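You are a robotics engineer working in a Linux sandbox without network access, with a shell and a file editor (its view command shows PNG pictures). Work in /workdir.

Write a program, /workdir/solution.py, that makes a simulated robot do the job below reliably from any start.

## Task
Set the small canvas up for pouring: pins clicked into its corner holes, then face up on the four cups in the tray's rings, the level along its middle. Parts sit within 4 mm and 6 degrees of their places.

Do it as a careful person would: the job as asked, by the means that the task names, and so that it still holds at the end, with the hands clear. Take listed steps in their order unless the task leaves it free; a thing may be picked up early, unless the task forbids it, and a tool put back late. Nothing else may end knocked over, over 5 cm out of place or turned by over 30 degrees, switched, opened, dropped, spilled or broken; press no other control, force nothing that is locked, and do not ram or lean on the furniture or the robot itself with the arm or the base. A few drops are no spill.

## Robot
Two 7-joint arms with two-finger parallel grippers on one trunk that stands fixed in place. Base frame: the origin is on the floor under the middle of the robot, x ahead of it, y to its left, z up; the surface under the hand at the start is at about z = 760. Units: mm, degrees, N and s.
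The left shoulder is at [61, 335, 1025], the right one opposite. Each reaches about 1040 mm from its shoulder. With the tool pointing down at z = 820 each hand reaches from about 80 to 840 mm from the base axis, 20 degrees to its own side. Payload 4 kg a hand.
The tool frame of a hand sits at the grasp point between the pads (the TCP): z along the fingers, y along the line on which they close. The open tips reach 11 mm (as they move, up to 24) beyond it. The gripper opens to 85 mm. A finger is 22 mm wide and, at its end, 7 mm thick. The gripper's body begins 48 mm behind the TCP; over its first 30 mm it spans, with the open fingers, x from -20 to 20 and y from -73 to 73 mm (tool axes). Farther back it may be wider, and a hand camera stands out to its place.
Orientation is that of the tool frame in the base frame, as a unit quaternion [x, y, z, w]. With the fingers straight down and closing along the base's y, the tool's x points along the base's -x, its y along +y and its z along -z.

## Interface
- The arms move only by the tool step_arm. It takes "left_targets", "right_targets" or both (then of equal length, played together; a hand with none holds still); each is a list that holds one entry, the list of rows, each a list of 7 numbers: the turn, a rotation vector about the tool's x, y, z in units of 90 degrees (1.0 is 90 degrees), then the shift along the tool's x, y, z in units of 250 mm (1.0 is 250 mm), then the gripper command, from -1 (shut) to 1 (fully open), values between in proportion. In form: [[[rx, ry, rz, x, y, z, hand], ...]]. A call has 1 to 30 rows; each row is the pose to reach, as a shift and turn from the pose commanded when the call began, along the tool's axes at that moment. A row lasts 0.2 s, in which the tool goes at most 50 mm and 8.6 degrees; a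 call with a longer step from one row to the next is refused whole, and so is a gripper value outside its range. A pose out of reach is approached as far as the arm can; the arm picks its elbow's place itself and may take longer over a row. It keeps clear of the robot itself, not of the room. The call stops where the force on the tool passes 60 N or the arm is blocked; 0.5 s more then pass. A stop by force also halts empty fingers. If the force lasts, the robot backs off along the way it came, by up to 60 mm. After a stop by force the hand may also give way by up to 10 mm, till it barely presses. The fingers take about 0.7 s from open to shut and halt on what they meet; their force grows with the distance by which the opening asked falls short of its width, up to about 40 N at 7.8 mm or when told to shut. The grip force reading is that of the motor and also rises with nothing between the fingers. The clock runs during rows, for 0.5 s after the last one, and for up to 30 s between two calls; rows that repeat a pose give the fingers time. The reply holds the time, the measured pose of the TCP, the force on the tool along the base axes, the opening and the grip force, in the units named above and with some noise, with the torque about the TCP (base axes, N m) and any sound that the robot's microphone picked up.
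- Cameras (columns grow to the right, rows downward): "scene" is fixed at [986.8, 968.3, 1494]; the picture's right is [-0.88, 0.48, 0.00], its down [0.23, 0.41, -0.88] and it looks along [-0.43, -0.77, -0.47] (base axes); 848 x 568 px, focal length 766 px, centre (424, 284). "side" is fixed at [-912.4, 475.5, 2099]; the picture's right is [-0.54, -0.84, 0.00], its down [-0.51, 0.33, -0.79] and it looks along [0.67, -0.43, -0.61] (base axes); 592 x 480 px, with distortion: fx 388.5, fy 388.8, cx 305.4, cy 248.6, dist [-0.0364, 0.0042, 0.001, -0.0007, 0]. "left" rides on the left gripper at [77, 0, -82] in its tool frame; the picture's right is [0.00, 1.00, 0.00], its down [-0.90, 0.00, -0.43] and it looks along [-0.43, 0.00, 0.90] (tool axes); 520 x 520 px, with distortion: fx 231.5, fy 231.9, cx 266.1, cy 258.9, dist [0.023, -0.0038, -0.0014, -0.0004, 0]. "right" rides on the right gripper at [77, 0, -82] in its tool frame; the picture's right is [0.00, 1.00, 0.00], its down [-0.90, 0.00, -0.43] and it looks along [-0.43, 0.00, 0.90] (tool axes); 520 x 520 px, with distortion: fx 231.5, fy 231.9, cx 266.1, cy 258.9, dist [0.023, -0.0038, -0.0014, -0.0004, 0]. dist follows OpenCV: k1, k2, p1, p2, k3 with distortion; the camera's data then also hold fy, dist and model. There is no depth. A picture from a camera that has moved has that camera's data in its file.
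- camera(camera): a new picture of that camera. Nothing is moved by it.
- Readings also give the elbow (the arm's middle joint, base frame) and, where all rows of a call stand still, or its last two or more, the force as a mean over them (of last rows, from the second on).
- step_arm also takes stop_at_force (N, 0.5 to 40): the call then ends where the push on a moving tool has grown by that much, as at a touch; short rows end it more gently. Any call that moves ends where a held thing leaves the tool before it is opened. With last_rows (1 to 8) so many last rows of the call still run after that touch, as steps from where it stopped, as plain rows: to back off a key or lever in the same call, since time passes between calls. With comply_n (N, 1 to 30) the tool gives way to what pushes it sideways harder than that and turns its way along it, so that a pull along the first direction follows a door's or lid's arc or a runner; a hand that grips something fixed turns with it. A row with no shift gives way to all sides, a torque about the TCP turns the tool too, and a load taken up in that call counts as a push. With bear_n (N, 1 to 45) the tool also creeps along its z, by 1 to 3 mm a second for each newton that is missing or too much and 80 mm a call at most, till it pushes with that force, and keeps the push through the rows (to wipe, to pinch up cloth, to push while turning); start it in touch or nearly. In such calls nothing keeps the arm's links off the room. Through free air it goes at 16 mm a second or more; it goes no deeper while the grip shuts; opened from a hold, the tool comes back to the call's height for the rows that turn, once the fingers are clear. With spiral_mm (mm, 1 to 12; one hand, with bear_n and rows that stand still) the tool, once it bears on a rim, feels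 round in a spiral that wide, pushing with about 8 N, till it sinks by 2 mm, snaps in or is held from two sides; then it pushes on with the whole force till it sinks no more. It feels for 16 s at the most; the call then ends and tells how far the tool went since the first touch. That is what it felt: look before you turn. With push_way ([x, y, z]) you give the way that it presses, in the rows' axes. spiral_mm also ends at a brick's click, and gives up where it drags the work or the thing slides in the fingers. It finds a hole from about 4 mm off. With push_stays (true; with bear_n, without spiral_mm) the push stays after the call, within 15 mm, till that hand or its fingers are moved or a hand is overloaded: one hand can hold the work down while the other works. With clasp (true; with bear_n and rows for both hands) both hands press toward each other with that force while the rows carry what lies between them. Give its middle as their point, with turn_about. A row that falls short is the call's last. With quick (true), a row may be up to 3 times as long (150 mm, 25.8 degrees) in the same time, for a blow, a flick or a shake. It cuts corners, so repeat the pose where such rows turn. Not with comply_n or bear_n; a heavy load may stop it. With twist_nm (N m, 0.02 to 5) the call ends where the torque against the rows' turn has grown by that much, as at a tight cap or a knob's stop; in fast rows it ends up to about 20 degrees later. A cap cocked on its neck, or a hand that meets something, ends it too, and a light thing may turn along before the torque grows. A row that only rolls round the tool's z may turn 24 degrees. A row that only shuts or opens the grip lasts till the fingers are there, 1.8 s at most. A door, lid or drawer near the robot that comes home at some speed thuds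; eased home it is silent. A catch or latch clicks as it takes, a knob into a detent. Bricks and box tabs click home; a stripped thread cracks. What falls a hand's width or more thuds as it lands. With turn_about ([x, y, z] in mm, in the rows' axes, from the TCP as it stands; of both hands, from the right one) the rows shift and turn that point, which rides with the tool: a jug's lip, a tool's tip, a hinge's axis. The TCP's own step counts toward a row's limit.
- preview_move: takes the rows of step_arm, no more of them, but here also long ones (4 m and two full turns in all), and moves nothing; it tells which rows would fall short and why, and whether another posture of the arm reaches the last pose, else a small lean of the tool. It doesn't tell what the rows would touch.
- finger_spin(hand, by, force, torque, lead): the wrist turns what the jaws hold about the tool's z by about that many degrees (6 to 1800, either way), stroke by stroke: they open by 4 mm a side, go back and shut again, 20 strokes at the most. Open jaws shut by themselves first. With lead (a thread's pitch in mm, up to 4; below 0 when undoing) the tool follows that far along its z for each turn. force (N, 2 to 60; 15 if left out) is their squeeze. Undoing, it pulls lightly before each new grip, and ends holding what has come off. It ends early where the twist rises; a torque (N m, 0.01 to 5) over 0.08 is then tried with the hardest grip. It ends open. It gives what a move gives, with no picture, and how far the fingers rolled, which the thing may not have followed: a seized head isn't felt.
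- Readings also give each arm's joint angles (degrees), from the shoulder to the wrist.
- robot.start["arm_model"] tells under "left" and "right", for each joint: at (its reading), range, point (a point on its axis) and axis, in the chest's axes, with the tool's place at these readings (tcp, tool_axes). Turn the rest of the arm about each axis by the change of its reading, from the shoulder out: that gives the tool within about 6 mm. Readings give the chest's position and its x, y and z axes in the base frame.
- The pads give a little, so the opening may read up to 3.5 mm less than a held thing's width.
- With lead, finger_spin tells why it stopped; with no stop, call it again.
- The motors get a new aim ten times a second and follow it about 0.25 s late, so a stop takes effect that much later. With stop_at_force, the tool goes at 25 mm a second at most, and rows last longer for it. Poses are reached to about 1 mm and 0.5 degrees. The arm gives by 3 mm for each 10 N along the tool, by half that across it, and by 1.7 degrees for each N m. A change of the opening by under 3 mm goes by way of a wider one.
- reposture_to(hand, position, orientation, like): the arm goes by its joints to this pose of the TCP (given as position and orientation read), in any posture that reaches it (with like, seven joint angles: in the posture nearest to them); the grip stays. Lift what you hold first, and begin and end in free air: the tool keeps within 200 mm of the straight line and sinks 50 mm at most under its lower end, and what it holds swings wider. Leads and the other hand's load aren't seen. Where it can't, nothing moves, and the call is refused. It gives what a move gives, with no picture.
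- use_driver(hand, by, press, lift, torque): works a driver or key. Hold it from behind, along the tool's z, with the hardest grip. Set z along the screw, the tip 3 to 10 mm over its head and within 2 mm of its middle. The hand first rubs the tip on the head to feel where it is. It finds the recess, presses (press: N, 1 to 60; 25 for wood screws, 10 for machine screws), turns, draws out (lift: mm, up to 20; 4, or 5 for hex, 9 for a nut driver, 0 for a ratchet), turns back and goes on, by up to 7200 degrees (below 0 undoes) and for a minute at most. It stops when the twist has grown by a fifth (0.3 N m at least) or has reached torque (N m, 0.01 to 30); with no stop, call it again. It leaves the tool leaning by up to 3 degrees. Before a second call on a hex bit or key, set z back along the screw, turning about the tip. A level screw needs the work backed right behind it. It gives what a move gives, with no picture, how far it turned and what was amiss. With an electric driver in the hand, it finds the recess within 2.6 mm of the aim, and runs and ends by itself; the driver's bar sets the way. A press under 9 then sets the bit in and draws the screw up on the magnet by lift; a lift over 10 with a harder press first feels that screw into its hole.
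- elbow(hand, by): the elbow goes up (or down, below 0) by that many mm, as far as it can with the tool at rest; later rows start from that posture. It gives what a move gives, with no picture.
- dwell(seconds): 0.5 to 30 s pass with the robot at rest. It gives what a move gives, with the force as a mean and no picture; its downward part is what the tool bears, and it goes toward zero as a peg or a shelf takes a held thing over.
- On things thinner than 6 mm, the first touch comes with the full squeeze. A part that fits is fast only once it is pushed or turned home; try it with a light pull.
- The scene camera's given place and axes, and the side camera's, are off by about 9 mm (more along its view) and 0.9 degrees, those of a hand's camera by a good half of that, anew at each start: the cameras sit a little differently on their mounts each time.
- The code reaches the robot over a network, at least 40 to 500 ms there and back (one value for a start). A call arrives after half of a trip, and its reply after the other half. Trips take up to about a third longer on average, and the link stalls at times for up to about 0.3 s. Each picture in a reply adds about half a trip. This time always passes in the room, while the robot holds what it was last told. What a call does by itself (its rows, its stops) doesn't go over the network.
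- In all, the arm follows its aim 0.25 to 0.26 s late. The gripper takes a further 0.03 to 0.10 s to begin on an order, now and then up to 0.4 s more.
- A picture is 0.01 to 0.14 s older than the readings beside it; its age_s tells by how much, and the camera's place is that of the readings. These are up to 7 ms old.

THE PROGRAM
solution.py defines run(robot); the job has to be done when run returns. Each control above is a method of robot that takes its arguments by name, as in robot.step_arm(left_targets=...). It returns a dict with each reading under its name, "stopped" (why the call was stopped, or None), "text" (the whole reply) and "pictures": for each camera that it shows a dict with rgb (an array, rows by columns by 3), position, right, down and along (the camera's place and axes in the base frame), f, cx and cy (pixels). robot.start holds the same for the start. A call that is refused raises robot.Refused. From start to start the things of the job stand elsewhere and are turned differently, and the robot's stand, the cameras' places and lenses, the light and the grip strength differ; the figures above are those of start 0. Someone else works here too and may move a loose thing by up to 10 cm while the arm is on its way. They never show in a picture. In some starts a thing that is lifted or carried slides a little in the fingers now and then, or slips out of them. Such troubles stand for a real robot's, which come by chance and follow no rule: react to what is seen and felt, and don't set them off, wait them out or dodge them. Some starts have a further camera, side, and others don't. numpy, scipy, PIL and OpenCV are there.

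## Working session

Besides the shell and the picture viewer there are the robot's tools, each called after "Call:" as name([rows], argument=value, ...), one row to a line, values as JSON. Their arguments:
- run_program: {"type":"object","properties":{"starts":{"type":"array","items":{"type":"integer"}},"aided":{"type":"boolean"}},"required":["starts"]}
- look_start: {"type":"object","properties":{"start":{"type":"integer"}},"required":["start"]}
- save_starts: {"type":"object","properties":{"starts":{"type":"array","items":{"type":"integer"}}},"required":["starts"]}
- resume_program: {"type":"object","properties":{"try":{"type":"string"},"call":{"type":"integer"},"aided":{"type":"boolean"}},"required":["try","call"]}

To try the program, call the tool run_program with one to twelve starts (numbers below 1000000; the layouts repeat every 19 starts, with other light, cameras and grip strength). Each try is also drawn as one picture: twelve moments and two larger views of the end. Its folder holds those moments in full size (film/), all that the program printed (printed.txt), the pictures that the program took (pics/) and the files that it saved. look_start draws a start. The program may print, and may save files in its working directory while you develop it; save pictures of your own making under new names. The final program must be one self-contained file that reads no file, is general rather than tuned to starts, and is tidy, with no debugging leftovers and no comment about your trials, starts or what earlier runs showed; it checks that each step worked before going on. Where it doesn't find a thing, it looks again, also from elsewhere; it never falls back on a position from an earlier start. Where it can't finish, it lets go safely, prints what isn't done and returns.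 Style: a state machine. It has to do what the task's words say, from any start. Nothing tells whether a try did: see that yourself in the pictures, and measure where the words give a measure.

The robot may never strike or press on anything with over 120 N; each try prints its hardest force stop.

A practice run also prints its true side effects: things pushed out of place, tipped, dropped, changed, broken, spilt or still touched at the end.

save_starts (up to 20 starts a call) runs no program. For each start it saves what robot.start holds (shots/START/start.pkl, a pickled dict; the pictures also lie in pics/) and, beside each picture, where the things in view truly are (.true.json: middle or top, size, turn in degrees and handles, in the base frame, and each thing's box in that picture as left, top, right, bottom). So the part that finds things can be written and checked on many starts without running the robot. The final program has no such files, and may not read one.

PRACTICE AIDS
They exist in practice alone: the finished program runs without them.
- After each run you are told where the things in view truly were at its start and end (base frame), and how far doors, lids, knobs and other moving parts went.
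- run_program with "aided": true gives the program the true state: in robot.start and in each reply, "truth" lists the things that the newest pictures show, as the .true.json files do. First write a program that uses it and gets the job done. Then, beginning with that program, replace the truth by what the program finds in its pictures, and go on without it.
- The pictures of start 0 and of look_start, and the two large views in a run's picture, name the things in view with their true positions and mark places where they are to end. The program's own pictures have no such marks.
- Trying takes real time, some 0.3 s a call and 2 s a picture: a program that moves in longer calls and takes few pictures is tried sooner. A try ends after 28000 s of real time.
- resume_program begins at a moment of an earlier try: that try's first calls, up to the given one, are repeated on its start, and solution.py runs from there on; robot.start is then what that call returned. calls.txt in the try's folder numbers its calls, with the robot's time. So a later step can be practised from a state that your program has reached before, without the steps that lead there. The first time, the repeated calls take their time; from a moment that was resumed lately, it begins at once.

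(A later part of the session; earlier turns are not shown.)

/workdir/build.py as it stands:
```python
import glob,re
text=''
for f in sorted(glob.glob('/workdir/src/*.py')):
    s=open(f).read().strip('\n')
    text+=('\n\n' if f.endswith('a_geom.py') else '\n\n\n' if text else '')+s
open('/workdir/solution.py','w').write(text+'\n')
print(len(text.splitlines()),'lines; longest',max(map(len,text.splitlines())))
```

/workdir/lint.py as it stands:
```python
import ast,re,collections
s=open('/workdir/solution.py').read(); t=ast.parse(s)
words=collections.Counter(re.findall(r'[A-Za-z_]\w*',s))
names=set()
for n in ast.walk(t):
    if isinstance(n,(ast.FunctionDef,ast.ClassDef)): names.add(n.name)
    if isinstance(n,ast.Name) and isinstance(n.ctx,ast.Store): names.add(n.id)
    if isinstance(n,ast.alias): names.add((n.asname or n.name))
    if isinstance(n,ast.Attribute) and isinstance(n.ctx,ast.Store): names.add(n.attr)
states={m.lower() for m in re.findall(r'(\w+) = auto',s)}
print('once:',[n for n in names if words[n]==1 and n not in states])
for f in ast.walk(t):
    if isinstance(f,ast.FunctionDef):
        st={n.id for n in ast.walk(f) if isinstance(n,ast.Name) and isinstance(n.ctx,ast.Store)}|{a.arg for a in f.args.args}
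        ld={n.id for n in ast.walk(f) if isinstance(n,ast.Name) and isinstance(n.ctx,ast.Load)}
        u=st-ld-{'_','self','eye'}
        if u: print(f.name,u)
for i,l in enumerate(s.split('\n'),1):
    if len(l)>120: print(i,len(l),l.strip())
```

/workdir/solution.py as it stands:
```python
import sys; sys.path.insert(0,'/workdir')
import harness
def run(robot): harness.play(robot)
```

```bash
cd /workdir && python build.py && wc -l solution.py && python lint.py && head -60 solution.py && grep -n "truth\|open(\|import " solution.py
```

```text
2242 lines; longest 120
2242 solution.py
once: ['__matmul__']
"""Sets a small canvas up for pouring, as a state machine (see Job).

The left hand clicks the four pins into the corner holes of the canvas, which lies face down. The right hand
stands the cups in the tray's rings. The left hand then lifts the canvas and passes it to the right one, which
turns it face up and lays it on the cups. Last, the level is laid along the canvas's middle.

Everything is found with the hand cameras, by fitting the things' shapes to the pictures. Each step is checked by
sight or touch; after a setback the hands draw back, the table is surveyed again and the job goes on from there.
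Units are mm, degrees and N.
"""

from collections import Counter
from contextlib import suppress
from dataclasses import dataclass, replace
from enum import Enum, auto
from functools import cached_property, lru_cache
from itertools import product

import cv2
import numpy as np
from scipy import ndimage
from scipy.spatial.transform import Rotation

# ---------------------------------------------------------------- geometry

UP = np.array([0.0, 0.0, 1.0])


def unit(v):
    v = np.asarray(v, float)
    return v / np.maximum(np.linalg.norm(v, axis=-1, keepdims=True), 1e-12)


def turn(axis, degrees):
    """Rotation matrices about one axis, by one angle or an array of them."""
    return Rotation.from_rotvec(np.multiply.outer(np.radians(degrees), unit(axis))).as_matrix()


def rot_y(degrees):
    return turn([0, 1, 0], degrees)


def rot_z(degrees):
    return turn(UP, degrees)


def rotvec(matrix):
    """Rotation vector in degrees."""
    return Rotation.from_matrix(matrix).as_rotvec(degrees=True)


def heading(degrees):
    a = np.radians(degrees)
    return np.stack([np.cos(a), np.sin(a), np.zeros_like(a)], -1)


def azimuth(v):
    return float(np.degrees(np.arctan2(v[1], v[0])))


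12:from collections import Counter
13:from contextlib import suppress
14:from dataclasses import dataclass, replace
15:from enum import Enum, auto
16:from functools import cached_property, lru_cache
17:from itertools import product
19:import cv2
20:import numpy as np
21:from scipy import ndimage
22:from scipy.spatial.transform import Rotation
```

Call:
run_program(starts=[380,381,382,383,384,385,387,390,393,395,397,398])

```text
start 380: the program ran to its end; ended at 759 s after 396 calls; force stops 0; side effects: none; picture: runs/042_start380/film.png
truly, at the start (base frame, mm): drip tray middle [589.0, -98.0, 776.0], turned 84.0 degrees; riser cup middle [622.0, -312.0, 793.0], turned -63.0 degrees; riser cup middle [584.0, -428.0, 793.0], turned 99.0 degrees; riser cup middle [797.0, -166.0, 793.0], turned -78.0 degrees; riser cup middle [784.0, -298.0, 793.0], turned -71.0 degrees; small canvas middle [695.0, 173.0, 777.0], turned -90.0 degrees; pocket level middle [490.0, -362.0, 783.0], turned 114.0 degrees; giant push pin middle [477.0, 84.0, 777.0], turned -164.0 degrees; giant push pin middle [490.0, 131.0, 777.0], turned 60.0 degrees; giant push pin middle [568.0, 254.0, 777.0], turned 70.0 degrees; giant push pin middle [491.0, 247.0, 777.0], turned -179.0 degrees; cork block middle [535.0, 160.0, 776.0], turned -90.0 degrees; blue work board middle [635.0, -100.0, 764.0], turned -90.0 degrees; teal paint bottle middle [924.0, -8.0, 870.0], turned -91.0 degrees; gold paint bottle middle [923.0, -53.0, 870.0], turned -91.0 degrees
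truly, at the end (base frame, mm): drip tray middle [589.0, -98.0, 776.0], turned 84.0 degrees; riser cup middle [656.0, -19.0, 797.0], turned -63.0 degrees; riser cup middle [520.0, -177.0, 797.0], turned 100.0 degrees; riser cup middle [639.0, -189.0, 797.0], turned -78.0 degrees; riser cup middle [537.0, -7.0, 797.0], turned -71.0 degrees; small canvas middle [589.0, -98.0, 855.0], turned -96.0 degrees; pocket level middle [590.0, -98.0, 879.0], turned 84.0 degrees; giant push pin middle [538.0, -7.0, 839.0], turned -7.0 degrees; giant push pin middle [657.0, -19.0, 839.0], turned 25.0 degrees; giant push pin middle [641.0, -189.0, 839.0], turned 18.0 degrees; giant push pin middle [521.0, -177.0, 839.0], turned 43.0 degrees; pour stand leaflet middle [625.0, 570.0, 893.0], turned -60.0 degrees; cork block middle [535.0, 160.0, 776.0], turned -90.0 degrees
truly, parts that move: dark blue paint bottle nozzle turns from 0 (shut) to 180 (open) degrees: 0 at the start, 0 to 0 on the way, 0 at the end
The canvas is set up for pouring.

start 381: the program ran to its end; ended at 817 s after 412 calls; force stops 0; side effects: none; picture: runs/042_start381/film.png
truly, at the start (base frame, mm): drip tray middle [620.0, -100.0, 776.0], turned -90.0 degrees; riser cup middle [567.0, -297.0, 793.0], turned 16.0 degrees; riser cup middle [460.0, -202.0, 793.0], turned 4.0 degrees; riser cup middle [711.0, -291.0, 793.0], turned 96.0 degrees; riser cup middle [740.0, -469.0, 792.0], turned 103.0 degrees; small canvas middle [645.0, 173.0, 777.0], turned -90.0 degrees; pocket level middle [599.0, -424.0, 783.0], turned 34.0 degrees; giant push pin middle [429.0, -59.0, 777.0], turned 161.0 degrees; giant push pin middle [404.0, -59.0, 769.0], turned -167.0 degrees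; giant push pin middle [410.0, 157.0, 771.0], turned -75.0 degrees; giant push pin middle [434.0, 249.0, 777.0], turned -112.0 degrees; cork block middle [485.0, 160.0, 776.0], turned -90.0 degrees; blue work board middle [585.0, -100.0, 764.0], turned -90.0 degrees
truly, at the end (base frame, mm): drip tray middle [620.0, -100.0, 776.0], turned -90.0 degrees; riser cup middle [560.0, -15.0, 797.0], turned 16.0 degrees; riser cup middle [681.0, -17.0, 797.0], turned 4.0 degrees; riser cup middle [680.0, -185.0, 797.0], turned 93.0 degrees; riser cup middle [559.0, -185.0, 797.0], turned 59.0 degrees; small canvas middle [620.0, -101.0, 855.0], turned -90.0 degrees; pocket level middle [620.0, -99.0, 879.0], turned 90.0 degrees; giant push pin middle [560.0, -186.0, 839.0], turned 24.0 degrees; giant push pin middle [680.0, -15.0, 839.0], turned -154.0 degrees; giant push pin middle [680.0, -186.0, 839.0], turned -88.0 degrees; giant push pin middle [560.0, -15.0, 839.0], turned 169.0 degrees; pour stand leaflet middle [578.0, 542.0, 893.0], turned -59.0 degrees; cork block middle [485.0, 160.0, 776.0], turned -90.0 degrees
truly, parts that move: dryer switch slides from 0 (shut) to 16 (open) mm: -0 at the start, -0 to -0 on the way, -0 at the end; dark blue paint bottle nozzle turns from 0 (shut) to 180 (open) degrees: 0 at the start, 0 to 0 on the way, 0 at the end
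PICK_CUP: the cup has moved
PICK_LEVEL: the level has slipped out of the right hand
The canvas is set up for pouring.

start 382: the program ran to its end; ended at 704 s after 378 calls; force stops 0; side effects: none; picture: runs/042_start382/film.png
truly, at the start (base frame, mm): drip tray middle [570.0, 0.0, 776.0], turned -90.0 degrees; riser cup middle [560.0, -219.0, 793.0], turned -177.0 degrees; riser cup middle [575.0, -308.0, 793.0], turned 93.0 degrees; riser cup middle [693.0, -300.0, 793.0], turned 80.0 degrees; riser cup middle [588.0, -405.0, 790.0], turned -9.0 degrees; small canvas middle [629.0, 285.0, 777.0], turned -82.0 degrees; pocket level middle [433.0, -301.0, 783.0], turned -82.0 degrees; giant push pin middle [355.0, 207.0, 771.0], turned -121.0 degrees; giant push pin middle [400.0, 114.0, 777.0], turned -147.0 degrees; giant push pin middle [396.0, 28.0, 777.0], turned -108.0 degrees; giant push pin middle [405.0, 405.0, 769.0], turned -109.0 degrees; cork block middle [435.0, 260.0, 776.0], turned -90.0 degrees; blue work board middle [535.0, 0.0, 764.0], turned -90.0 degrees; teal paint bottle middle [824.0, 92.0, 870.0], turned -91.0 degrees; gold paint bottle middle [823.0, 47.0, 870.0], turned -91.0 degrees; cream paint bottle middle [824.0, 3.0, 870.0], turned -91.0 degrees
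truly, at the end (base frame, mm): drip tray middle [570.0, 0.0, 776.0], turned -90.0 degrees; riser cup middle [629.0, 86.0, 797.0], turned -177.0 degrees; riser cup middle [510.0, 85.0, 797.0], turned 98.0 degrees; riser cup middle [630.0, -87.0, 797.0], turned 80.0 degrees; riser cup middle [510.0, -86.0, 797.0], turned -10.0 degrees; small canvas middle [570.0, 1.0, 855.0], turned -90.0 degrees; pocket level middle [570.0, 0.0, 879.0], turned -90.0 degrees; giant push pin middle [510.0, 86.0, 839.0], turned -62.0 degrees; giant push pin middle [630.0, 87.0, 839.0], turned -5.0 degrees; giant push pin middle [630.0, -84.0, 839.0], turned 175.0 degrees; cork block middle [435.0, 260.0, 776.0], turned -90.0 degrees; pour stand leaflet middle [540.0, 673.0, 893.0], turned -60.0 degrees; paint cup middle [710.0, -575.0, 816.0], turned -70.0 degrees
truly, parts that move: teal paint bottle nozzle turns from 0 (shut) to 180 (open) degrees: 0 at the start, 0 to 0 on the way, 0 at the end; dark blue paint bottle nozzle turns from 0 (shut) to 180 (open) degrees: 0 at the start, 0 to 0 on the way, 0 at the end
The canvas is set up for pouring.

start 383: the program ran to its end; ended at 875 s after 465 calls; force stops 0; side effects: none; picture: runs/042_start383/film.png
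truly, at the start (base frame, mm): drip tray middle [620.0, 50.0, 776.0], turned -90.0 degrees; riser cup middle [527.0, -166.0, 793.0], turned -142.0 degrees; riser cup middle [544.0, -350.0, 790.0], turned -96.0 degrees; riser cup middle [696.0, -156.0, 793.0], turned -133.0 degrees; riser cup middle [729.0, -341.0, 791.0], turned -52.0 degrees; small canvas middle [670.0, 326.0, 777.0], turned 93.0 degrees; pocket level middle [386.0, -33.0, 769.0], turned -103.0 degrees; giant push pin middle [450.0, 277.0, 777.0], turned -1.0 degrees; giant push pin middle [419.0, 472.0, 769.0], turned 49.0 degrees; giant push pin middle [535.0, 332.0, 777.0], turned -126.0 degrees; giant push pin middle [461.0, -33.0, 777.0], turned -30.0 degrees; cork block middle [485.0, 310.0, 776.0], turned -90.0 degrees; blue work board middle [585.0, 50.0, 764.0], turned -90.0 degrees; teal paint bottle middle [874.0, 142.0, 870.0], turned -91.0 degrees; gold paint bottle middle [873.0, 97.0, 870.0], turned -91.0 degrees; cream paint bottle middle [874.0, 53.0, 870.0], turned -91.0 degrees
truly, at the end (base frame, mm): drip tray middle [620.0, 50.0, 776.0], turned -90.0 degrees; riser cup middle [680.0, -35.0, 797.0], turned -142.0 degrees; riser cup middle [560.0, -36.0, 797.0], turned -73.0 degrees; riser cup middle [681.0, 136.0, 797.0], turned -133.0 degrees; riser cup middle [560.0, 134.0, 797.0], turned -53.0 degrees; small canvas middle [621.0, 51.0, 855.0], turned 90.0 degrees; pocket level middle [620.0, 50.0, 879.0], turned -90.0 degrees; giant push pin middle [681.0, 136.0, 839.0], turned 45.0 degrees; giant push pin middle [561.0, 137.0, 839.0], turned -102.0 degrees; giant push pin middle [561.0, -34.0, 839.0], turned 162.0 degrees; cork block middle [485.0, 310.0, 776.0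], turned -90.0 degrees; pour stand leaflet middle [575.0, 720.0, 893.0], turned -60.0 degrees
PICK_CUP: the cup has moved
The canvas is set up for pouring.

start 384: the program ran to its end; ended at 793 s after 388 calls; force stops 0; side effects: none; picture: runs/042_start384/film.png
truly, at the start (base frame, mm): drip tray middle [670.0, 0.0, 776.0], turned -90.0 degrees; riser cup middle [604.0, -195.0, 793.0], turned -106.0 degrees; riser cup middle [566.0, -351.0, 793.0], turned 151.0 degrees; riser cup middle [779.0, -208.0, 793.0], turned 95.0 degrees; riser cup middle [744.0, -353.0, 793.0], turned -177.0 degrees; small canvas middle [727.0, 310.0, 777.0], turned 84.0 degrees; pocket level middle [457.0, -179.0, 775.0], turned -93.0 degrees; giant push pin middle [501.0, 156.0, 777.0], turned -171.0 degrees; giant push pin middle [489.0, 57.0, 777.0], turned -103.0 degrees; giant push pin middle [585.0, 175.0, 777.0], turned 153.0 degrees; giant push pin middle [484.0, 328.0, 777.0], turned 4.0 degrees; cork block middle [535.0, 260.0, 776.0], turned -90.0 degrees; paint cup middle [810.0, -575.0, 816.0], turned -70.0 degrees; blue work board middle [635.0, 0.0, 764.0], turned -90.0 degrees; stand cup middle [887.0, -425.0, 786.0], turned -10.0 degrees
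truly, at the end (base frame, mm): drip tray middle [670.0, 0.0, 776.0], turned -90.0 degrees; riser cup middle [730.0, 85.0, 797.0], turned -121.0 degrees; riser cup middle [609.0, -85.0, 797.0], turned 151.0 degrees; riser cup middle [730.0, -85.0, 797.0], turned 96.0 degrees; riser cup middle [610.0, 85.0, 797.0], turned -177.0 degrees; small canvas middle [671.0, 0.0, 856.0], turned 90.0 degrees; pocket level middle [671.0, -1.0, 880.0], turned 90.0 degrees; giant push pin middle [610.0, 85.0, 840.0], turned 31.0 degrees; giant push pin middle [730.0, 86.0, 839.0], turned 91.0 degrees; giant push pin middle [611.0, -86.0, 839.0], turned 135.0 degrees; cork block middle [535.0, 260.0, 776.0], turned -90.0 degrees; pour stand leaflet middle [623.0, 669.0, 893.0], turned -59.0 degrees
truly, parts that move: dryer switch slides from 0 (shut) to 16 (open) mm: -0 at the start, -0 to -0 on the way, -0 at the end
The canvas is set up for pouring.

start 385: the program ran to its end; ended at 754 s after 392 calls; force stops 0; side effects: none; picture: runs/042_start385/film.png
truly, at the start (base frame, mm): drip tray middle [670.0, 50.0, 776.0], turned -90.0 degrees; riser cup middle [452.0, 1.0, 790.0], turned 37.0 degrees; riser cup middle [640.0, -212.0, 793.0], turned -4.0 degrees; riser cup middle [756.0, -145.0, 793.0], turned -23.0 degrees; riser cup middle [730.0, -271.0, 793.0], turned -116.0 degrees; small canvas middle [704.0, 358.0, 777.0], turned 12.0 degrees; pocket level middle [507.0, -288.0, 783.0], turned -170.0 degrees; giant push pin middle [516.0, 414.0, 777.0], turned -71.0 degrees; giant push pin middle [466.0, 182.0, 773.0], turned -90.0 degrees; giant push pin middle [638.0, 214.0, 777.0], turned 46.0 degrees; giant push pin middle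 [460.0, 221.0, 771.0], turned -132.0 degrees; cork block middle [535.0, 310.0, 776.0], turned -90.0 degrees; blue work board middle [635.0, 50.0, 764.0], turned -90.0 degrees
truly, at the end (base frame, mm): drip tray middle [670.0, 50.0, 776.0], turned -90.0 degrees; riser cup middle [730.0, -37.0, 797.0], turned -53.0 degrees; riser cup middle [609.0, 136.0, 797.0], turned -5.0 degrees; riser cup middle [730.0, 137.0, 797.0], turned -23.0 degrees; riser cup middle [609.0, -35.0, 797.0], turned -116.0 degrees; small canvas middle [670.0, 51.0, 855.0], turned 90.0 degrees; pocket level middle [670.0, 50.0, 879.0], turned 90.0 degrees; giant push pin middle [730.0, -35.0, 839.0], turned -94.0 degrees; giant push pin middle [730.0, 136.0, 839.0], turned 103.0 degrees; giant push pin middle [610.0, -35.0, 839.0], turned -101.0 degrees; giant push pin middle [610.0, 136.0, 839.0], turned -148.0 degrees; cork block middle [535.0, 310.0, 776.0], turned -90.0 degrees; pour stand leaflet middle [636.0, 705.0, 893.0], turned -58.0 degrees
The canvas is set up for pouring.

start 387: the program ran to its end; ended at 771 s after 363 calls; force stops 0; side effects: none; picture: runs/042_start387/film.png
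truly, at the start (base frame, mm): drip tray middle [670.0, 0.0, 776.0], turned -90.0 degrees; riser cup middle [647.0, -228.0, 793.0], turned -136.0 degrees; riser cup middle [631.0, -358.0, 793.0], turned -152.0 degrees; riser cup middle [778.0, -200.0, 793.0], turned -135.0 degrees; riser cup middle [740.0, -310.0, 793.0], turned 120.0 degrees; small canvas middle [695.0, 273.0, 777.0], turned -90.0 degrees; pocket level middle [504.0, -252.0, 783.0], turned -34.0 degrees; giant push pin middle [490.0, 42.0, 777.0], turned 11.0 degrees; giant push pin middle [590.0, 407.0, 769.0], turned 151.0 degrees; giant push pin middle [484.0, 151.0, 777.0], turned -43.0 degrees; giant push pin middle [521.0, -49.0, 777.0], turned -3.0 degrees; cork block middle [535.0, 260.0, 776.0], turned -90.0 degrees; blue work board middle [635.0, 0.0, 764.0], turned -90.0 degrees; teal paint bottle middle [924.0, 92.0, 870.0], turned -91.0 degrees; gold paint bottle middle [923.0, 48.0, 870.0], turned -91.0 degrees
truly, at the end (base frame, mm): drip tray middle [670.0, 0.0, 776.0], turned -90.0 degrees; riser cup middle [729.0, -86.0, 797.0], turned -136.0 degrees; riser cup middle [611.0, -85.0, 797.0], turned -153.0 degrees; riser cup middle [730.0, 85.0, 797.0], turned -135.0 degrees; riser cup middle [610.0, 86.0, 797.0], turned 120.0 degrees; small canvas middle [671.0, 0.0, 855.0], turned -90.0 degrees; pocket level middle [670.0, -1.0, 879.0], turned -90.0 degrees; cork block middle [535.0, 260.0, 776.0], turned -90.0 degrees; pour stand leaflet middle [643.0, 682.0, 893.0], turned -61.0 degrees
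The canvas is set up for pouring.

start 390: the program ran to its end; ended at 833 s after 412 calls; force stops 0; side effects: none; picture: runs/042_start390/film.png
truly, at the start (base frame, mm): drip tray middle [610.0, -82.0, 776.0], turned -89.0 degrees; riser cup middle [443.0, -174.0, 793.0], turned 45.0 degrees; riser cup middle [589.0, -486.0, 790.0], turned -79.0 degrees; riser cup middle [704.0, -290.0, 793.0], turned -180.0 degrees; riser cup middle [684.0, -392.0, 793.0], turned 121.0 degrees; small canvas middle [674.0, 241.0, 777.0], turned -3.0 degrees; pocket level middle [467.0, -412.0, 783.0], turned 97.0 degrees; giant push pin middle [523.0, 105.0, 777.0], turned -88.0 degrees; giant push pin middle [517.0, 188.0, 777.0], turned 25.0 degrees; giant push pin middle [426.0, -36.0, 777.0], turned 67.0 degrees; giant push pin middle [420.0, -104.0, 777.0], turned -7.0 degrees; cork block middle [473.0, 176.0, 776.0], turned -89.0 degrees; blue work board middle [575.0, -83.0, 764.0], turned -89.0 degrees; paint cup middle [760.0, -675.0, 816.0], turned -70.0 degrees; stand cup middle [837.0, -525.0, 786.0], turned -10.0 degrees
truly, at the end (base frame, mm): drip tray middle [611.0, -83.0, 776.0], turned -89.0 degrees; riser cup middle [671.0, 3.0, 797.0], turned 45.0 degrees; riser cup middle [551.0, -169.0, 797.0], turned -79.0 degrees; riser cup middle [671.0, -167.0, 797.0], turned 175.0 degrees; riser cup middle [549.0, 3.0, 797.0], turned 121.0 degrees; small canvas middle [611.0, -82.0, 855.0], turned -90.0 degrees; pocket level middle [611.0, -83.0, 879.0], turned 90.0 degrees; giant push pin middle [551.0, -168.0, 839.0], turned 134.0 degrees; pour stand leaflet middle [580.0, 578.0, 893.0], turned -63.0 degrees; cork block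 middle [473.0, 176.0, 776.0], turned -89.0 degrees
truly, parts that move: dryer switch slides from 0 (shut) to 16 (open) mm: -0 at the start, -0 to -0 on the way, -0 at the end; teal paint bottle nozzle turns from 0 (shut) to 180 (open) degrees: 0 at the start, 0 to 0 on the way, 0 at the end; dark blue paint bottle nozzle turns from 0 (shut) to 180 (open) degrees: 0 at the start, 0 to 0 on the way, 0 at the end
PICK_CUP: the cup has moved
The canvas is set up for pouring.

start 393: the program ran to its end; ended at 752 s after 390 calls; force stops 0; side effects: none; picture: runs/042_start393/film.png
truly, at the start (base frame, mm): drip tray middle [670.0, -100.0, 776.0], turned -90.0 degrees; riser cup middle [474.0, -343.0, 793.0], turned -99.0 degrees; riser cup middle [624.0, -502.0, 790.0], turned 137.0 degrees; riser cup middle [795.0, -297.0, 793.0], turned 17.0 degrees; riser cup middle [728.0, -474.0, 793.0], turned 91.0 degrees; small canvas middle [720.0, 193.0, 777.0], turned -123.0 degrees; pocket level middle [478.0, -221.0, 783.0], turned 84.0 degrees; giant push pin middle [442.0, -24.0, 769.0], turned -21.0 degrees; giant push pin middle [567.0, 235.0, 777.0], turned 162.0 degrees; giant push pin middle [499.0, -51.0, 777.0], turned 117.0 degrees; giant push pin middle [466.0, 95.0, 773.0], turned -67.0 degrees; cork block middle [535.0, 160.0, 776.0], turned -90.0 degrees; blue work board middle [635.0, -100.0, 764.0], turned -90.0 degrees; teal paint bottle middle [924.0, -8.0, 870.0], turned -91.0 degrees; gold paint bottle middle [923.0, -53.0, 870.0], turned -91.0 degrees; cream paint bottle middle [924.0, -97.0, 870.0], turned -91.0 degrees
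truly, at the end (base frame, mm): drip tray middle [670.0, -100.0, 776.0], turned -90.0 degrees; riser cup middle [729.0, -186.0, 797.0], turned -99.0 degrees; riser cup middle [609.0, -185.0, 797.0], turned 136.0 degrees; riser cup middle [731.0, -15.0, 797.0], turned 18.0 degrees; riser cup middle [610.0, -14.0, 797.0], turned 91.0 degrees; small canvas middle [670.0, -100.0, 856.0], turned -90.0 degrees; pocket level middle [670.0, -100.0, 880.0], turned 90.0 degrees; giant push pin middle [729.0, -14.0, 839.0], turned -166.0 degrees; giant push pin middle [610.0, -185.0, 840.0], turned 36.0 degrees; pour stand leaflet middle [637.0, 568.0, 893.0], turned -57.0 degrees; cork block middle [535.0, 160.0, 776.0], turned -90.0 degrees
truly, parts that move: dryer switch slides from 0 (shut) to 16 (open) mm: -0 at the start, -0 to -0 on the way, -0 at the end; dark blue paint bottle nozzle turns from 0 (shut) to 180 (open) degrees: 0 at the start, 0 to 0 on the way, 0 at the end
The canvas is set up for pouring.

start 395: the program ran to its end; ended at 949 s after 408 calls; force stops 0; side effects: none; picture: runs/042_start395/film.png
truly, at the start (base frame, mm): drip tray middle [670.0, -50.0, 776.0], turned -90.0 degrees; riser cup middle [606.0, -304.0, 793.0], turned 49.0 degrees; riser cup middle [449.0, -249.0, 790.0], turned 27.0 degrees; riser cup middle [776.0, -251.0, 793.0], turned -153.0 degrees; riser cup middle [714.0, -362.0, 793.0], turned 65.0 degrees; small canvas middle [719.0, 223.0, 777.0], turned -165.0 degrees; pocket level middle [535.0, -310.0, 783.0], turned -86.0 degrees; giant push pin middle [479.0, 176.0, 777.0], turned 139.0 degrees; giant push pin middle [457.0, -71.0, 769.0], turned -166.0 degrees; giant push pin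 middle [492.0, 18.0, 777.0], turned -65.0 degrees; giant push pin middle [522.0, -133.0, 777.0], turned 177.0 degrees; cork block middle [535.0, 210.0, 776.0], turned -90.0 degrees; blue work board middle [635.0, -50.0, 764.0], turned -90.0 degrees
truly, at the end (base frame, mm): drip tray middle [670.0, -50.0, 776.0], turned -90.0 degrees; riser cup middle [730.0, -135.0, 797.0], turned 44.0 degrees; riser cup middle [610.0, 35.0, 797.0], turned -4.0 degrees; riser cup middle [730.0, 36.0, 797.0], turned -138.0 degrees; riser cup middle [610.0, -136.0, 797.0], turned 66.0 degrees; small canvas middle [670.0, -50.0, 855.0], turned -90.0 degrees; pocket level middle [670.0, -49.0, 879.0], turned -90.0 degrees; giant push pin middle [610.0, -136.0, 839.0], turned -27.0 degrees; cork block middle [535.0, 210.0, 776.0], turned -90.0 degrees; pour stand leaflet middle [631.0, 632.0, 893.0], turned -60.0 degrees
PICK_CUP: the cup has moved
The canvas is set up for pouring.

start 397: the program ran to its end; ended at 741 s after 379 calls; force stops 0; side effects: none; picture: runs/042_start397/film.png
truly, at the start (base frame, mm): drip tray middle [616.0, 92.0, 776.0], turned -91.0 degrees; riser cup middle [521.0, -162.0, 793.0], turned -151.0 degrees; riser cup middle [535.0, -308.0, 790.0], turned -180.0 degrees; riser cup middle [703.0, -230.0, 793.0], turned -112.0 degrees; riser cup middle [632.0, -319.0, 785.0], turned 168.0 degrees; small canvas middle [696.0, 343.0, 777.0], turned 178.0 degrees; pocket level middle [435.0, 53.0, 783.0], turned -123.0 degrees; giant push pin middle [442.0, 519.0, 769.0], turned 44.0 degrees; giant push pin middle [552.0, 311.0, 777.0], turned -169.0 degrees; giant push pin middle [443.0, 244.0, 777.0], turned -28.0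 degrees; giant push pin middle [420.0, 322.0, 775.0], turned -66.0 degrees; cork block middle [487.0, 355.0, 776.0], turned -91.0 degrees; blue work board middle [581.0, 93.0, 764.0], turned -91.0 degrees; teal paint bottle middle [874.0, 192.0, 870.0], turned -91.0 degrees; gold paint bottle middle [873.0, 148.0, 870.0], turned -91.0 degrees; cream paint bottle middle [874.0, 103.0, 870.0], turned -91.0 degrees
truly, at the end (base frame, mm): drip tray middle [616.0, 92.0, 776.0], turned -91.0 degrees; riser cup middle [679.0, 175.0, 797.0], turned 164.0 degrees; riser cup middle [674.0, 5.0, 797.0], turned -180.0 degrees; riser cup middle [558.0, 180.0, 797.0], turned -112.0 degrees; riser cup middle [554.0, 9.0, 797.0], turned 167.0 degrees; small canvas middle [617.0, 92.0, 855.0], turned 89.0 degrees; pocket level middle [617.0, 93.0, 879.0], turned 89.0 degrees; giant push pin middle [555.0, 8.0, 839.0], turned 86.0 degrees; giant push pin middle [559.0, 179.0, 839.0], turned 89.0 degrees; giant push pin middle [675.0, 6.0, 839.0], turned -131.0 degrees; giant push pin middle [679.0, 177.0, 839.0], turned 64.0 degrees; cork block middle [487.0, 355.0, 776.0], turned -91.0 degrees; paint cup middle [760.0, -475.0, 816.0], turned -70.0 degrees
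The canvas is set up for pouring.

start 398: the program ran to its end; ended at 1295 s after 599 calls; force stops 0; side effects: none; picture: runs/042_start398/film.png
truly, at the start (base frame, mm): drip tray middle [720.0, 50.0, 776.0], turned -90.0 degrees; riser cup middle [534.0, 56.0, 793.0], turned -62.0 degrees; riser cup middle [730.0, -296.0, 793.0], turned 119.0 degrees; riser cup middle [744.0, -163.0, 793.0], turned -75.0 degrees; riser cup middle [849.0, -154.0, 793.0], turned 89.0 degrees; small canvas middle [778.0, 349.0, 777.0], turned -101.0 degrees; pocket level middle [523.0, -157.0, 783.0], turned -107.0 degrees; giant push pin middle [509.0, 228.0, 769.0], turned -172.0 degrees; giant push pin middle [585.0, 184.0, 777.0], turned 106.0 degrees; giant push pin middle [570.0, 426.0, 777.0], turned 100.0 degrees; giant push pin middle [542.0, 331.0, 777.0], turned -66.0 degrees; cork block middle [585.0, 310.0, 776.0], turned -90.0 degrees; blue work board middle [685.0, 50.0, 764.0], turned -90.0 degrees
truly, at the end (base frame, mm): drip tray middle [720.0, 50.0, 776.0], turned -90.0 degrees; riser cup middle [781.0, 136.0, 797.0], turned -136.0 degrees; riser cup middle [660.0, 136.0, 797.0], turned 134.0 degrees; riser cup middle [661.0, -36.0, 797.0], turned -51.0 degrees; riser cup middle [781.0, -37.0, 797.0], turned 115.0 degrees; small canvas middle [720.0, 49.0, 855.0], turned -90.0 degrees; pocket level middle [721.0, 48.0, 879.0], turned 90.0 degrees; giant push pin middle [780.0, -36.0, 839.0], turned -41.0 degrees; giant push pin middle [780.0, 135.0, 839.0], turned 6.0 degrees; cork block middle [585.0, 309.0, 776.0], turned -90.0 degrees
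truly, parts that move: teal paint bottle nozzle turns from 0 (shut) to 180 (open) degrees: 0 at the start, 0 to 0 on the way, 0 at the end; dark blue paint bottle nozzle turns from 0 (shut) to 180 (open) degrees: 0 at the start, 0 to 0 on the way, 0 at the end
TURN_PIN: the left arm stopped in row 15 (left hand): the held thing left the tool; the commanded pose is now the measured one
PLACE_CUP: the tray is no longer where it was seen
PLACE_CUP: the tray is no longer where it was seen
PLACE_CUP: the tray is no longer where it was seen
The canvas is set up for pouring.
```

View /workdir/runs/042_start398/film.png

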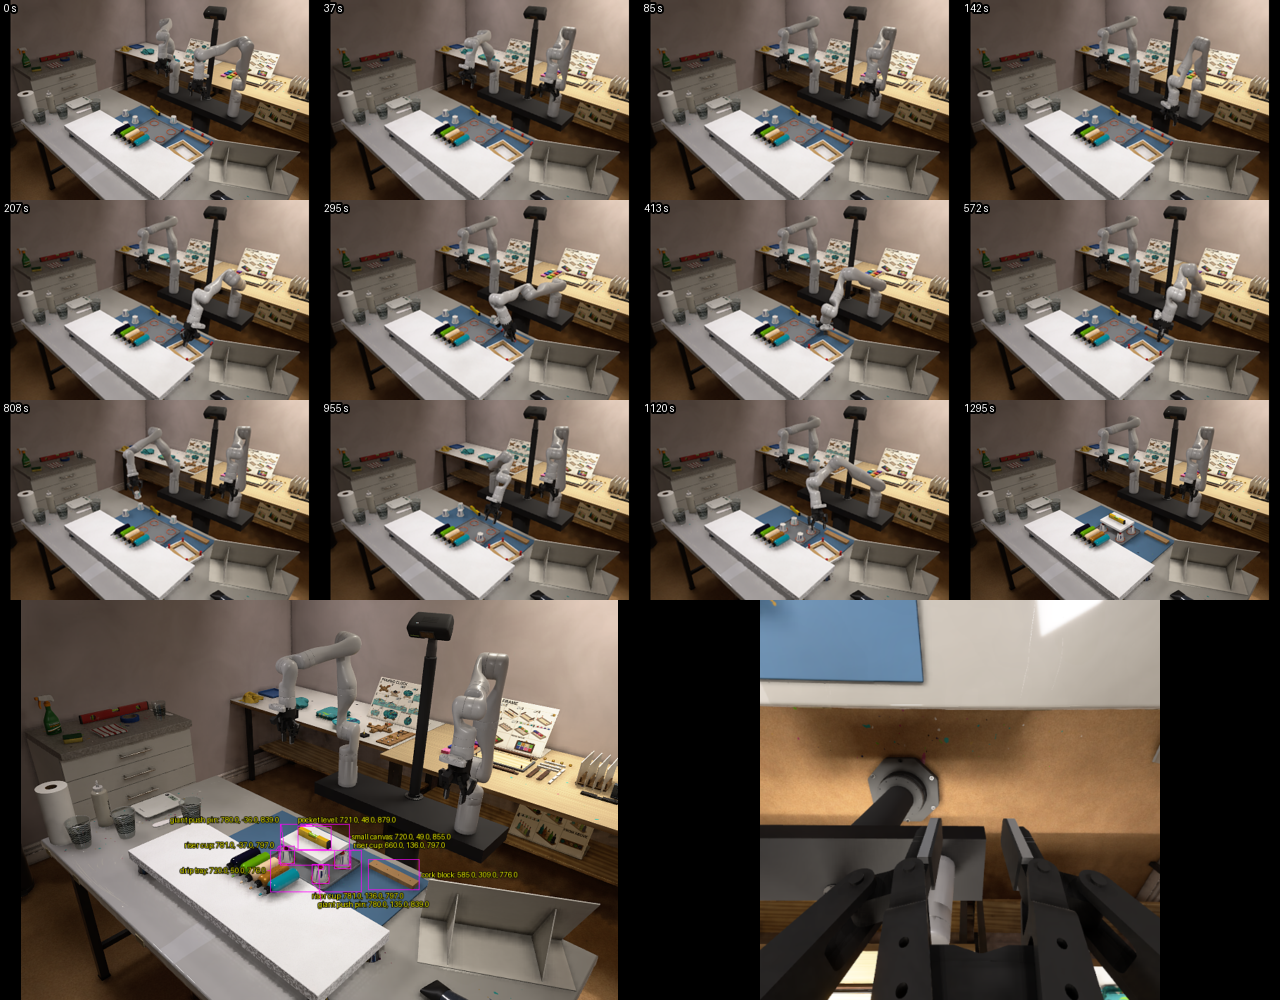

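```bash
cd /workdir && ls runs/042_start398 && cat runs/042_start398/printed.txt && grep -n "no longer where" -B32 -A12 src/k_job.py | head -150; for s in 380 381 382 383 384 385 387 390 393 395 397 398; do echo -n "$s clicks: "; grep -ci "click\|snap" runs/042_start$s/calls.txt; done; head -20 runs/042_start398/calls.txt
```

```text
calls.txt
film
film.png
pics
printed.txt
solution.py
TURN_PIN: the left arm stopped in row 15 (left hand): the held thing left the tool; the commanded pose is now the measured one
PLACE_CUP: the tray is no longer where it was seen
PLACE_CUP: the tray is no longer where it was seen
PLACE_CUP: the tray is no longer where it was seen
The canvas is set up for pouring.
291-            place = laying @ arm.hold
292-            waits = (Pose(place.p + [0, arm.sign * aside, height], rot_z(arm.sign * swing) @ place.R) @ arm.hold.inv()
293-                     for aside, swing, height in product((290, 240, 190), (0, 30, 60), (30, 60, 90)))
294-            wait = first((wait for wait in waits if arm.kin.plan([wait, laying])[0] > 0
295-                          and clearance(scene.blocks(), wait.out(arm.skin())) > 15), "the canvas has no place to wait")
296-            if arm.pose.gap(wait)[0] > 10:
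297-                arm.travel(wait, scene.blocks(), then=[laying], margin=12)
298-            scene.hovering = [arm.room_taken()]
299-        elif arm.pose.gap(arm.home)[0] > 30:
300-            arm.travel(arm.home.shifted([130 * bool(arm.held), 0, 0]), scene.blocks())
301-
302-    def look_at_load(self, arm, views, shape, slack, good):
303-        """Measure how far the held thing has slid between the pads. Tells whether it is still about there."""
304-        thing, share = refit(shape, arm.pose @ arm.hold, views, slack, good + 0.25)
305-        for slide in range(7, 8 if arm.held == "pin" else 29, 7):
306-            if share < good + 0.25:
307-                slid = refit(shape, arm.pose.back(-slide) @ arm.hold, views, slack, good + 0.25)
308-                thing, share = slid if slid[1] > max(share + 0.25, good + 0.15) else (thing, share)
309-        if share > good:
310-            arm.hold = arm.pose.inv() @ thing
311-        return share > good or views[0].dazzled
312-
313-    # ------------------------------------------------------------ pins
314-
315-    def look_at_pin(self, pin):
316-        """Measure a pin from close by; it becomes the first of the scene's pins."""
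317-        scene = self.scene
318-        views = self.left.inspect(pin.p, 185, scene.blocks(), 3)
319-        near = find_pins(views, scene.may_hold_loose_pin, centre=pin.p[:2], half=(55, 55))
320-        near.sort(key=lambda new: new.gap(pin)[0])
321-        scene.pins = near + [other for other in scene.pins if np.abs(other.p - pin.p).max() > 50
322-                             and all(other.gap(new)[0] > 12 for new in near)]
323:        return first(near, "the pin is no longer where it was seen")
324-
325-    def slanting_grip(self, pin):
326-        """A grip with which the pin can go straight into a hole."""
327-        return next(clear_grips(self.left, pin_grips(pin, (45, 35, 55)), self.scene.blocks(pin)), None)
328-
329-    def steep_grip(self, pin):
330-        """Any grip with which the pin can be laid down better."""
331-        across = list(pin_grips(pin, (0, 20, -20, -45), (7, 4.5, 3), (0, 13, -13), (0, 8, -8)))
332-        lengthwise, blocks = list(pin_end_grips(pin)), self.scene.blocks(pin)
333-        return next((replace(grip, play=6.5) for least in (1.2, 0.3) for grips in (across, lengthwise)
334-                     for grip in clear_grips(self.left, grips, blocks, least)), None)
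335-
--
349-        pin = self.look_at_pin(max(scene.pins, key=handiness))
350-        grip = self.slanting_grip(pin)
351-        direct = grip is not None and grip.merit > 10
352-        if direct:
353-            self.look_at_canvas()
354-        else:
355-            grip = self.steep_grip(pin)
356-        if grip is None:
357-            return State.FREE_PIN
358-        self.take(arm, grip, "pin", still_there)
359-        scene.pins.remove(pin)
360-        arm.rise(30)
361-        return State.SEAT_PIN if direct else State.TURN_PIN
362-
363-    def free_pin(self):
364-        """Roll the pin just looked at, which leaves the fingers no room, out into the open under their tips."""
365-        scene, arm, pin = self.scene, self.left, self.scene.pins[0]
366-        body, ways = pin.out(grid([-9, 0, 9], [0], [0])), (pin.R[:, 1], -pin.R[:, 1])
367-        way = max(ways, key=lambda way: sum(scene.room_round(body + by * way, pin).min() for by in (3, 8, 16)))
368-        touch = first(clear_grips(arm, pin_touches(pin), scene.blocks(pin), -1.5), "the fingers can't get at the pin")
369-        arm.opening = touch.opening
370-        arm.travel(touch.tool.raised(15), scene.blocks(), then=[touch.tool])
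371-        arm.settle(touch.tool.raised(5), 1.0)
372-        arm.lower(touch.tool.raised(-5), 1.5)
373-        arm.move(arm.pose.shifted(22 * way), (3.0, 3.0), bear_n=3)
374-        arm.rise(30)
375-        return State.PICK_PIN
376-
377-    def look_at_canvas(self):
378-        scene = self.scene
379-        views = self.left.inspect(scene.canvas.p, 235, scene.blocks(), 2, (-12, 0, 12, 25))
380-        canvas, share = refit(canvas_back_shape, scene.canvas, views, [6, 6, 0.3, 0.3, 0.3, 3], 0.75)
381:        require(share > 0.55, "the canvas is no longer where it was seen")
382-        scene.canvas = canvas
383-        return views
384-
385-    def turn_pin(self):
386-        """Lay the held pin on a free place, pointing so that a slanting grip can take it."""
387-        scene, arm = self.scene, self.left
388-        blocks, opening = scene.blocks(), max(30, arm.width + 12)
389-
390-        def layings():
391-            for place in scene.free_places(arm.pose.p, 47, 22):
392-                for yaw in (180, 225, 135, 270, 90):
393-                    pin = pin_pose(place + (PIN_RADIUS + 0.6) * UP, heading(yaw))
--
432-        require(entered, "the needle doesn't find its hole")
433-        scene.filled.add(corner)
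434-        if self.rig.snaps > snaps:
435-            self.clicked.add(corner)
436-        self.release(arm, 30)
437-        return State.CHOOSE
438-
439-    def press_pin(self):
440-        """Press a pin ever harder until it clicks; if it never does, it has to be seen to be home already."""
441-        scene, arm = self.scene, self.left
442-        corner = min(scene.filled - self.clicked)
443-        pin = pin_in_hole(self.look_at_canvas(), scene.hole(corner))
444-        require(pin, "the pin isn't in its hole")
445-        presses = pin_presses(pin.out([-PIN_HALF, 0, 0]) + 4 * UP)
446-        press = first(clear_grips(arm, presses, scene.blocks(), -2), "the pin's knob is out of reach").tool
447-        arm.opening, snaps = 0.0, self.rig.snaps
448-        arm.travel(press.raised(15), scene.blocks(), then=[press])
449-        arm.settle(press.raised(5), 1.0)
450-        for force in (18, 26, 34, 40):
451-            if self.rig.snaps == snaps:
452-                arm.lower(press.raised(-30), force)
453-        arm.rise(45)
454-        if self.rig.snaps == snaps:
455-            pin = pin_in_hole(self.look_at_canvas(), scene.hole(corner))
456-            require(pin and pin.p[2] - PIN_HALF - scene.hole(corner)[2] < 1.5, "the pin doesn't click home")
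457-        self.clicked.add(corner)
458-        return State.CHOOSE
459-
460-    # ------------------------------------------------------------ cups
461-
462-    def refit_tray(self, views):
463-        tray, share = refit(tray_shape, self.scene.tray, views, [3, 3, 0, 0, 0, 1.5], 0.5)
464:        require(share > 0.3 and tray.gap(self.scene.tray)[0] < 6, "the tray is no longer where it was seen")
465-        self.scene.tray = tray
466-
467-    def free_ring(self):
468-        """The farthest ring that lacks its cup and isn't covered by another."""
469-        scene = self.scene
470-        free = [corner for corner in range(4)
471-                if all(np.linalg.norm((cup.p - scene.ring(corner))[:2]) > 2 * CUP_RIM + 8 for cup in scene.cups)]
472-        return max(free, key=lambda corner: np.linalg.norm(scene.ring(corner) - self.right.kin.shoulder), default=None)
473-
474-    def search_cups(self, views):
475-        """The cups that aren't in a hand; if some are missing, the tray is looked at closely as well."""
476-        scene, count = self.scene, 4 - bool(self.holder("cup"))
477-        cups = find_cups(views, scene.is_work_area, count)
478-        if len(cups) + len(scene.hidden_rings()) < count:
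479-            cups = find_cups(views + self.look_at_tray(300, 3), scene.is_work_area, count)
480-        return cups
481-
482-    def pick_cup(self):
483-        scene = self.scene
484-        require(len(scene.cups) == 4, "a cup isn't in sight")
485-        seen = min(scene.loose_cups(), key=lambda cup: min(np.linalg.norm(cup.p - scene.ring(i)) for i in range(4)))
486-        arms = self.free_arms()
487-        cup, share = fit_cup(seen, self.inspect(arms[0], seen.p, 205))
488:        require(share > 0.55, "the cup is no longer where it was seen")
489-        scene.cups.remove(seen)
380 clicks: 0
381 clicks: 0
382 clicks: 0
383 clicks: 0
384 clicks: 0
385 clicks: 0
387 clicks: 0
390 clicks: 0
393 clicks: 0
395 clicks: 0
397 clicks: 0
398 clicks: 0
1 3.9 s step_arm
2 7.7 s step_arm
3 11.4 s step_arm
4 15.2 s step_arm
5 18.9 s step_arm
6 20.4 s step_arm
7 20.6 s camera
8 22.7 s step_arm
9 22.9 s camera
10 25.4 s step_arm
11 25.6 s camera
12 27.6 s step_arm
13 27.9 s camera
14 30.6 s step_arm
15 32.2 s step_arm
16 32.4 s camera
17 34.4 s step_arm
18 34.6 s camera
19 37.1 s step_arm
20 37.3 s camera
```

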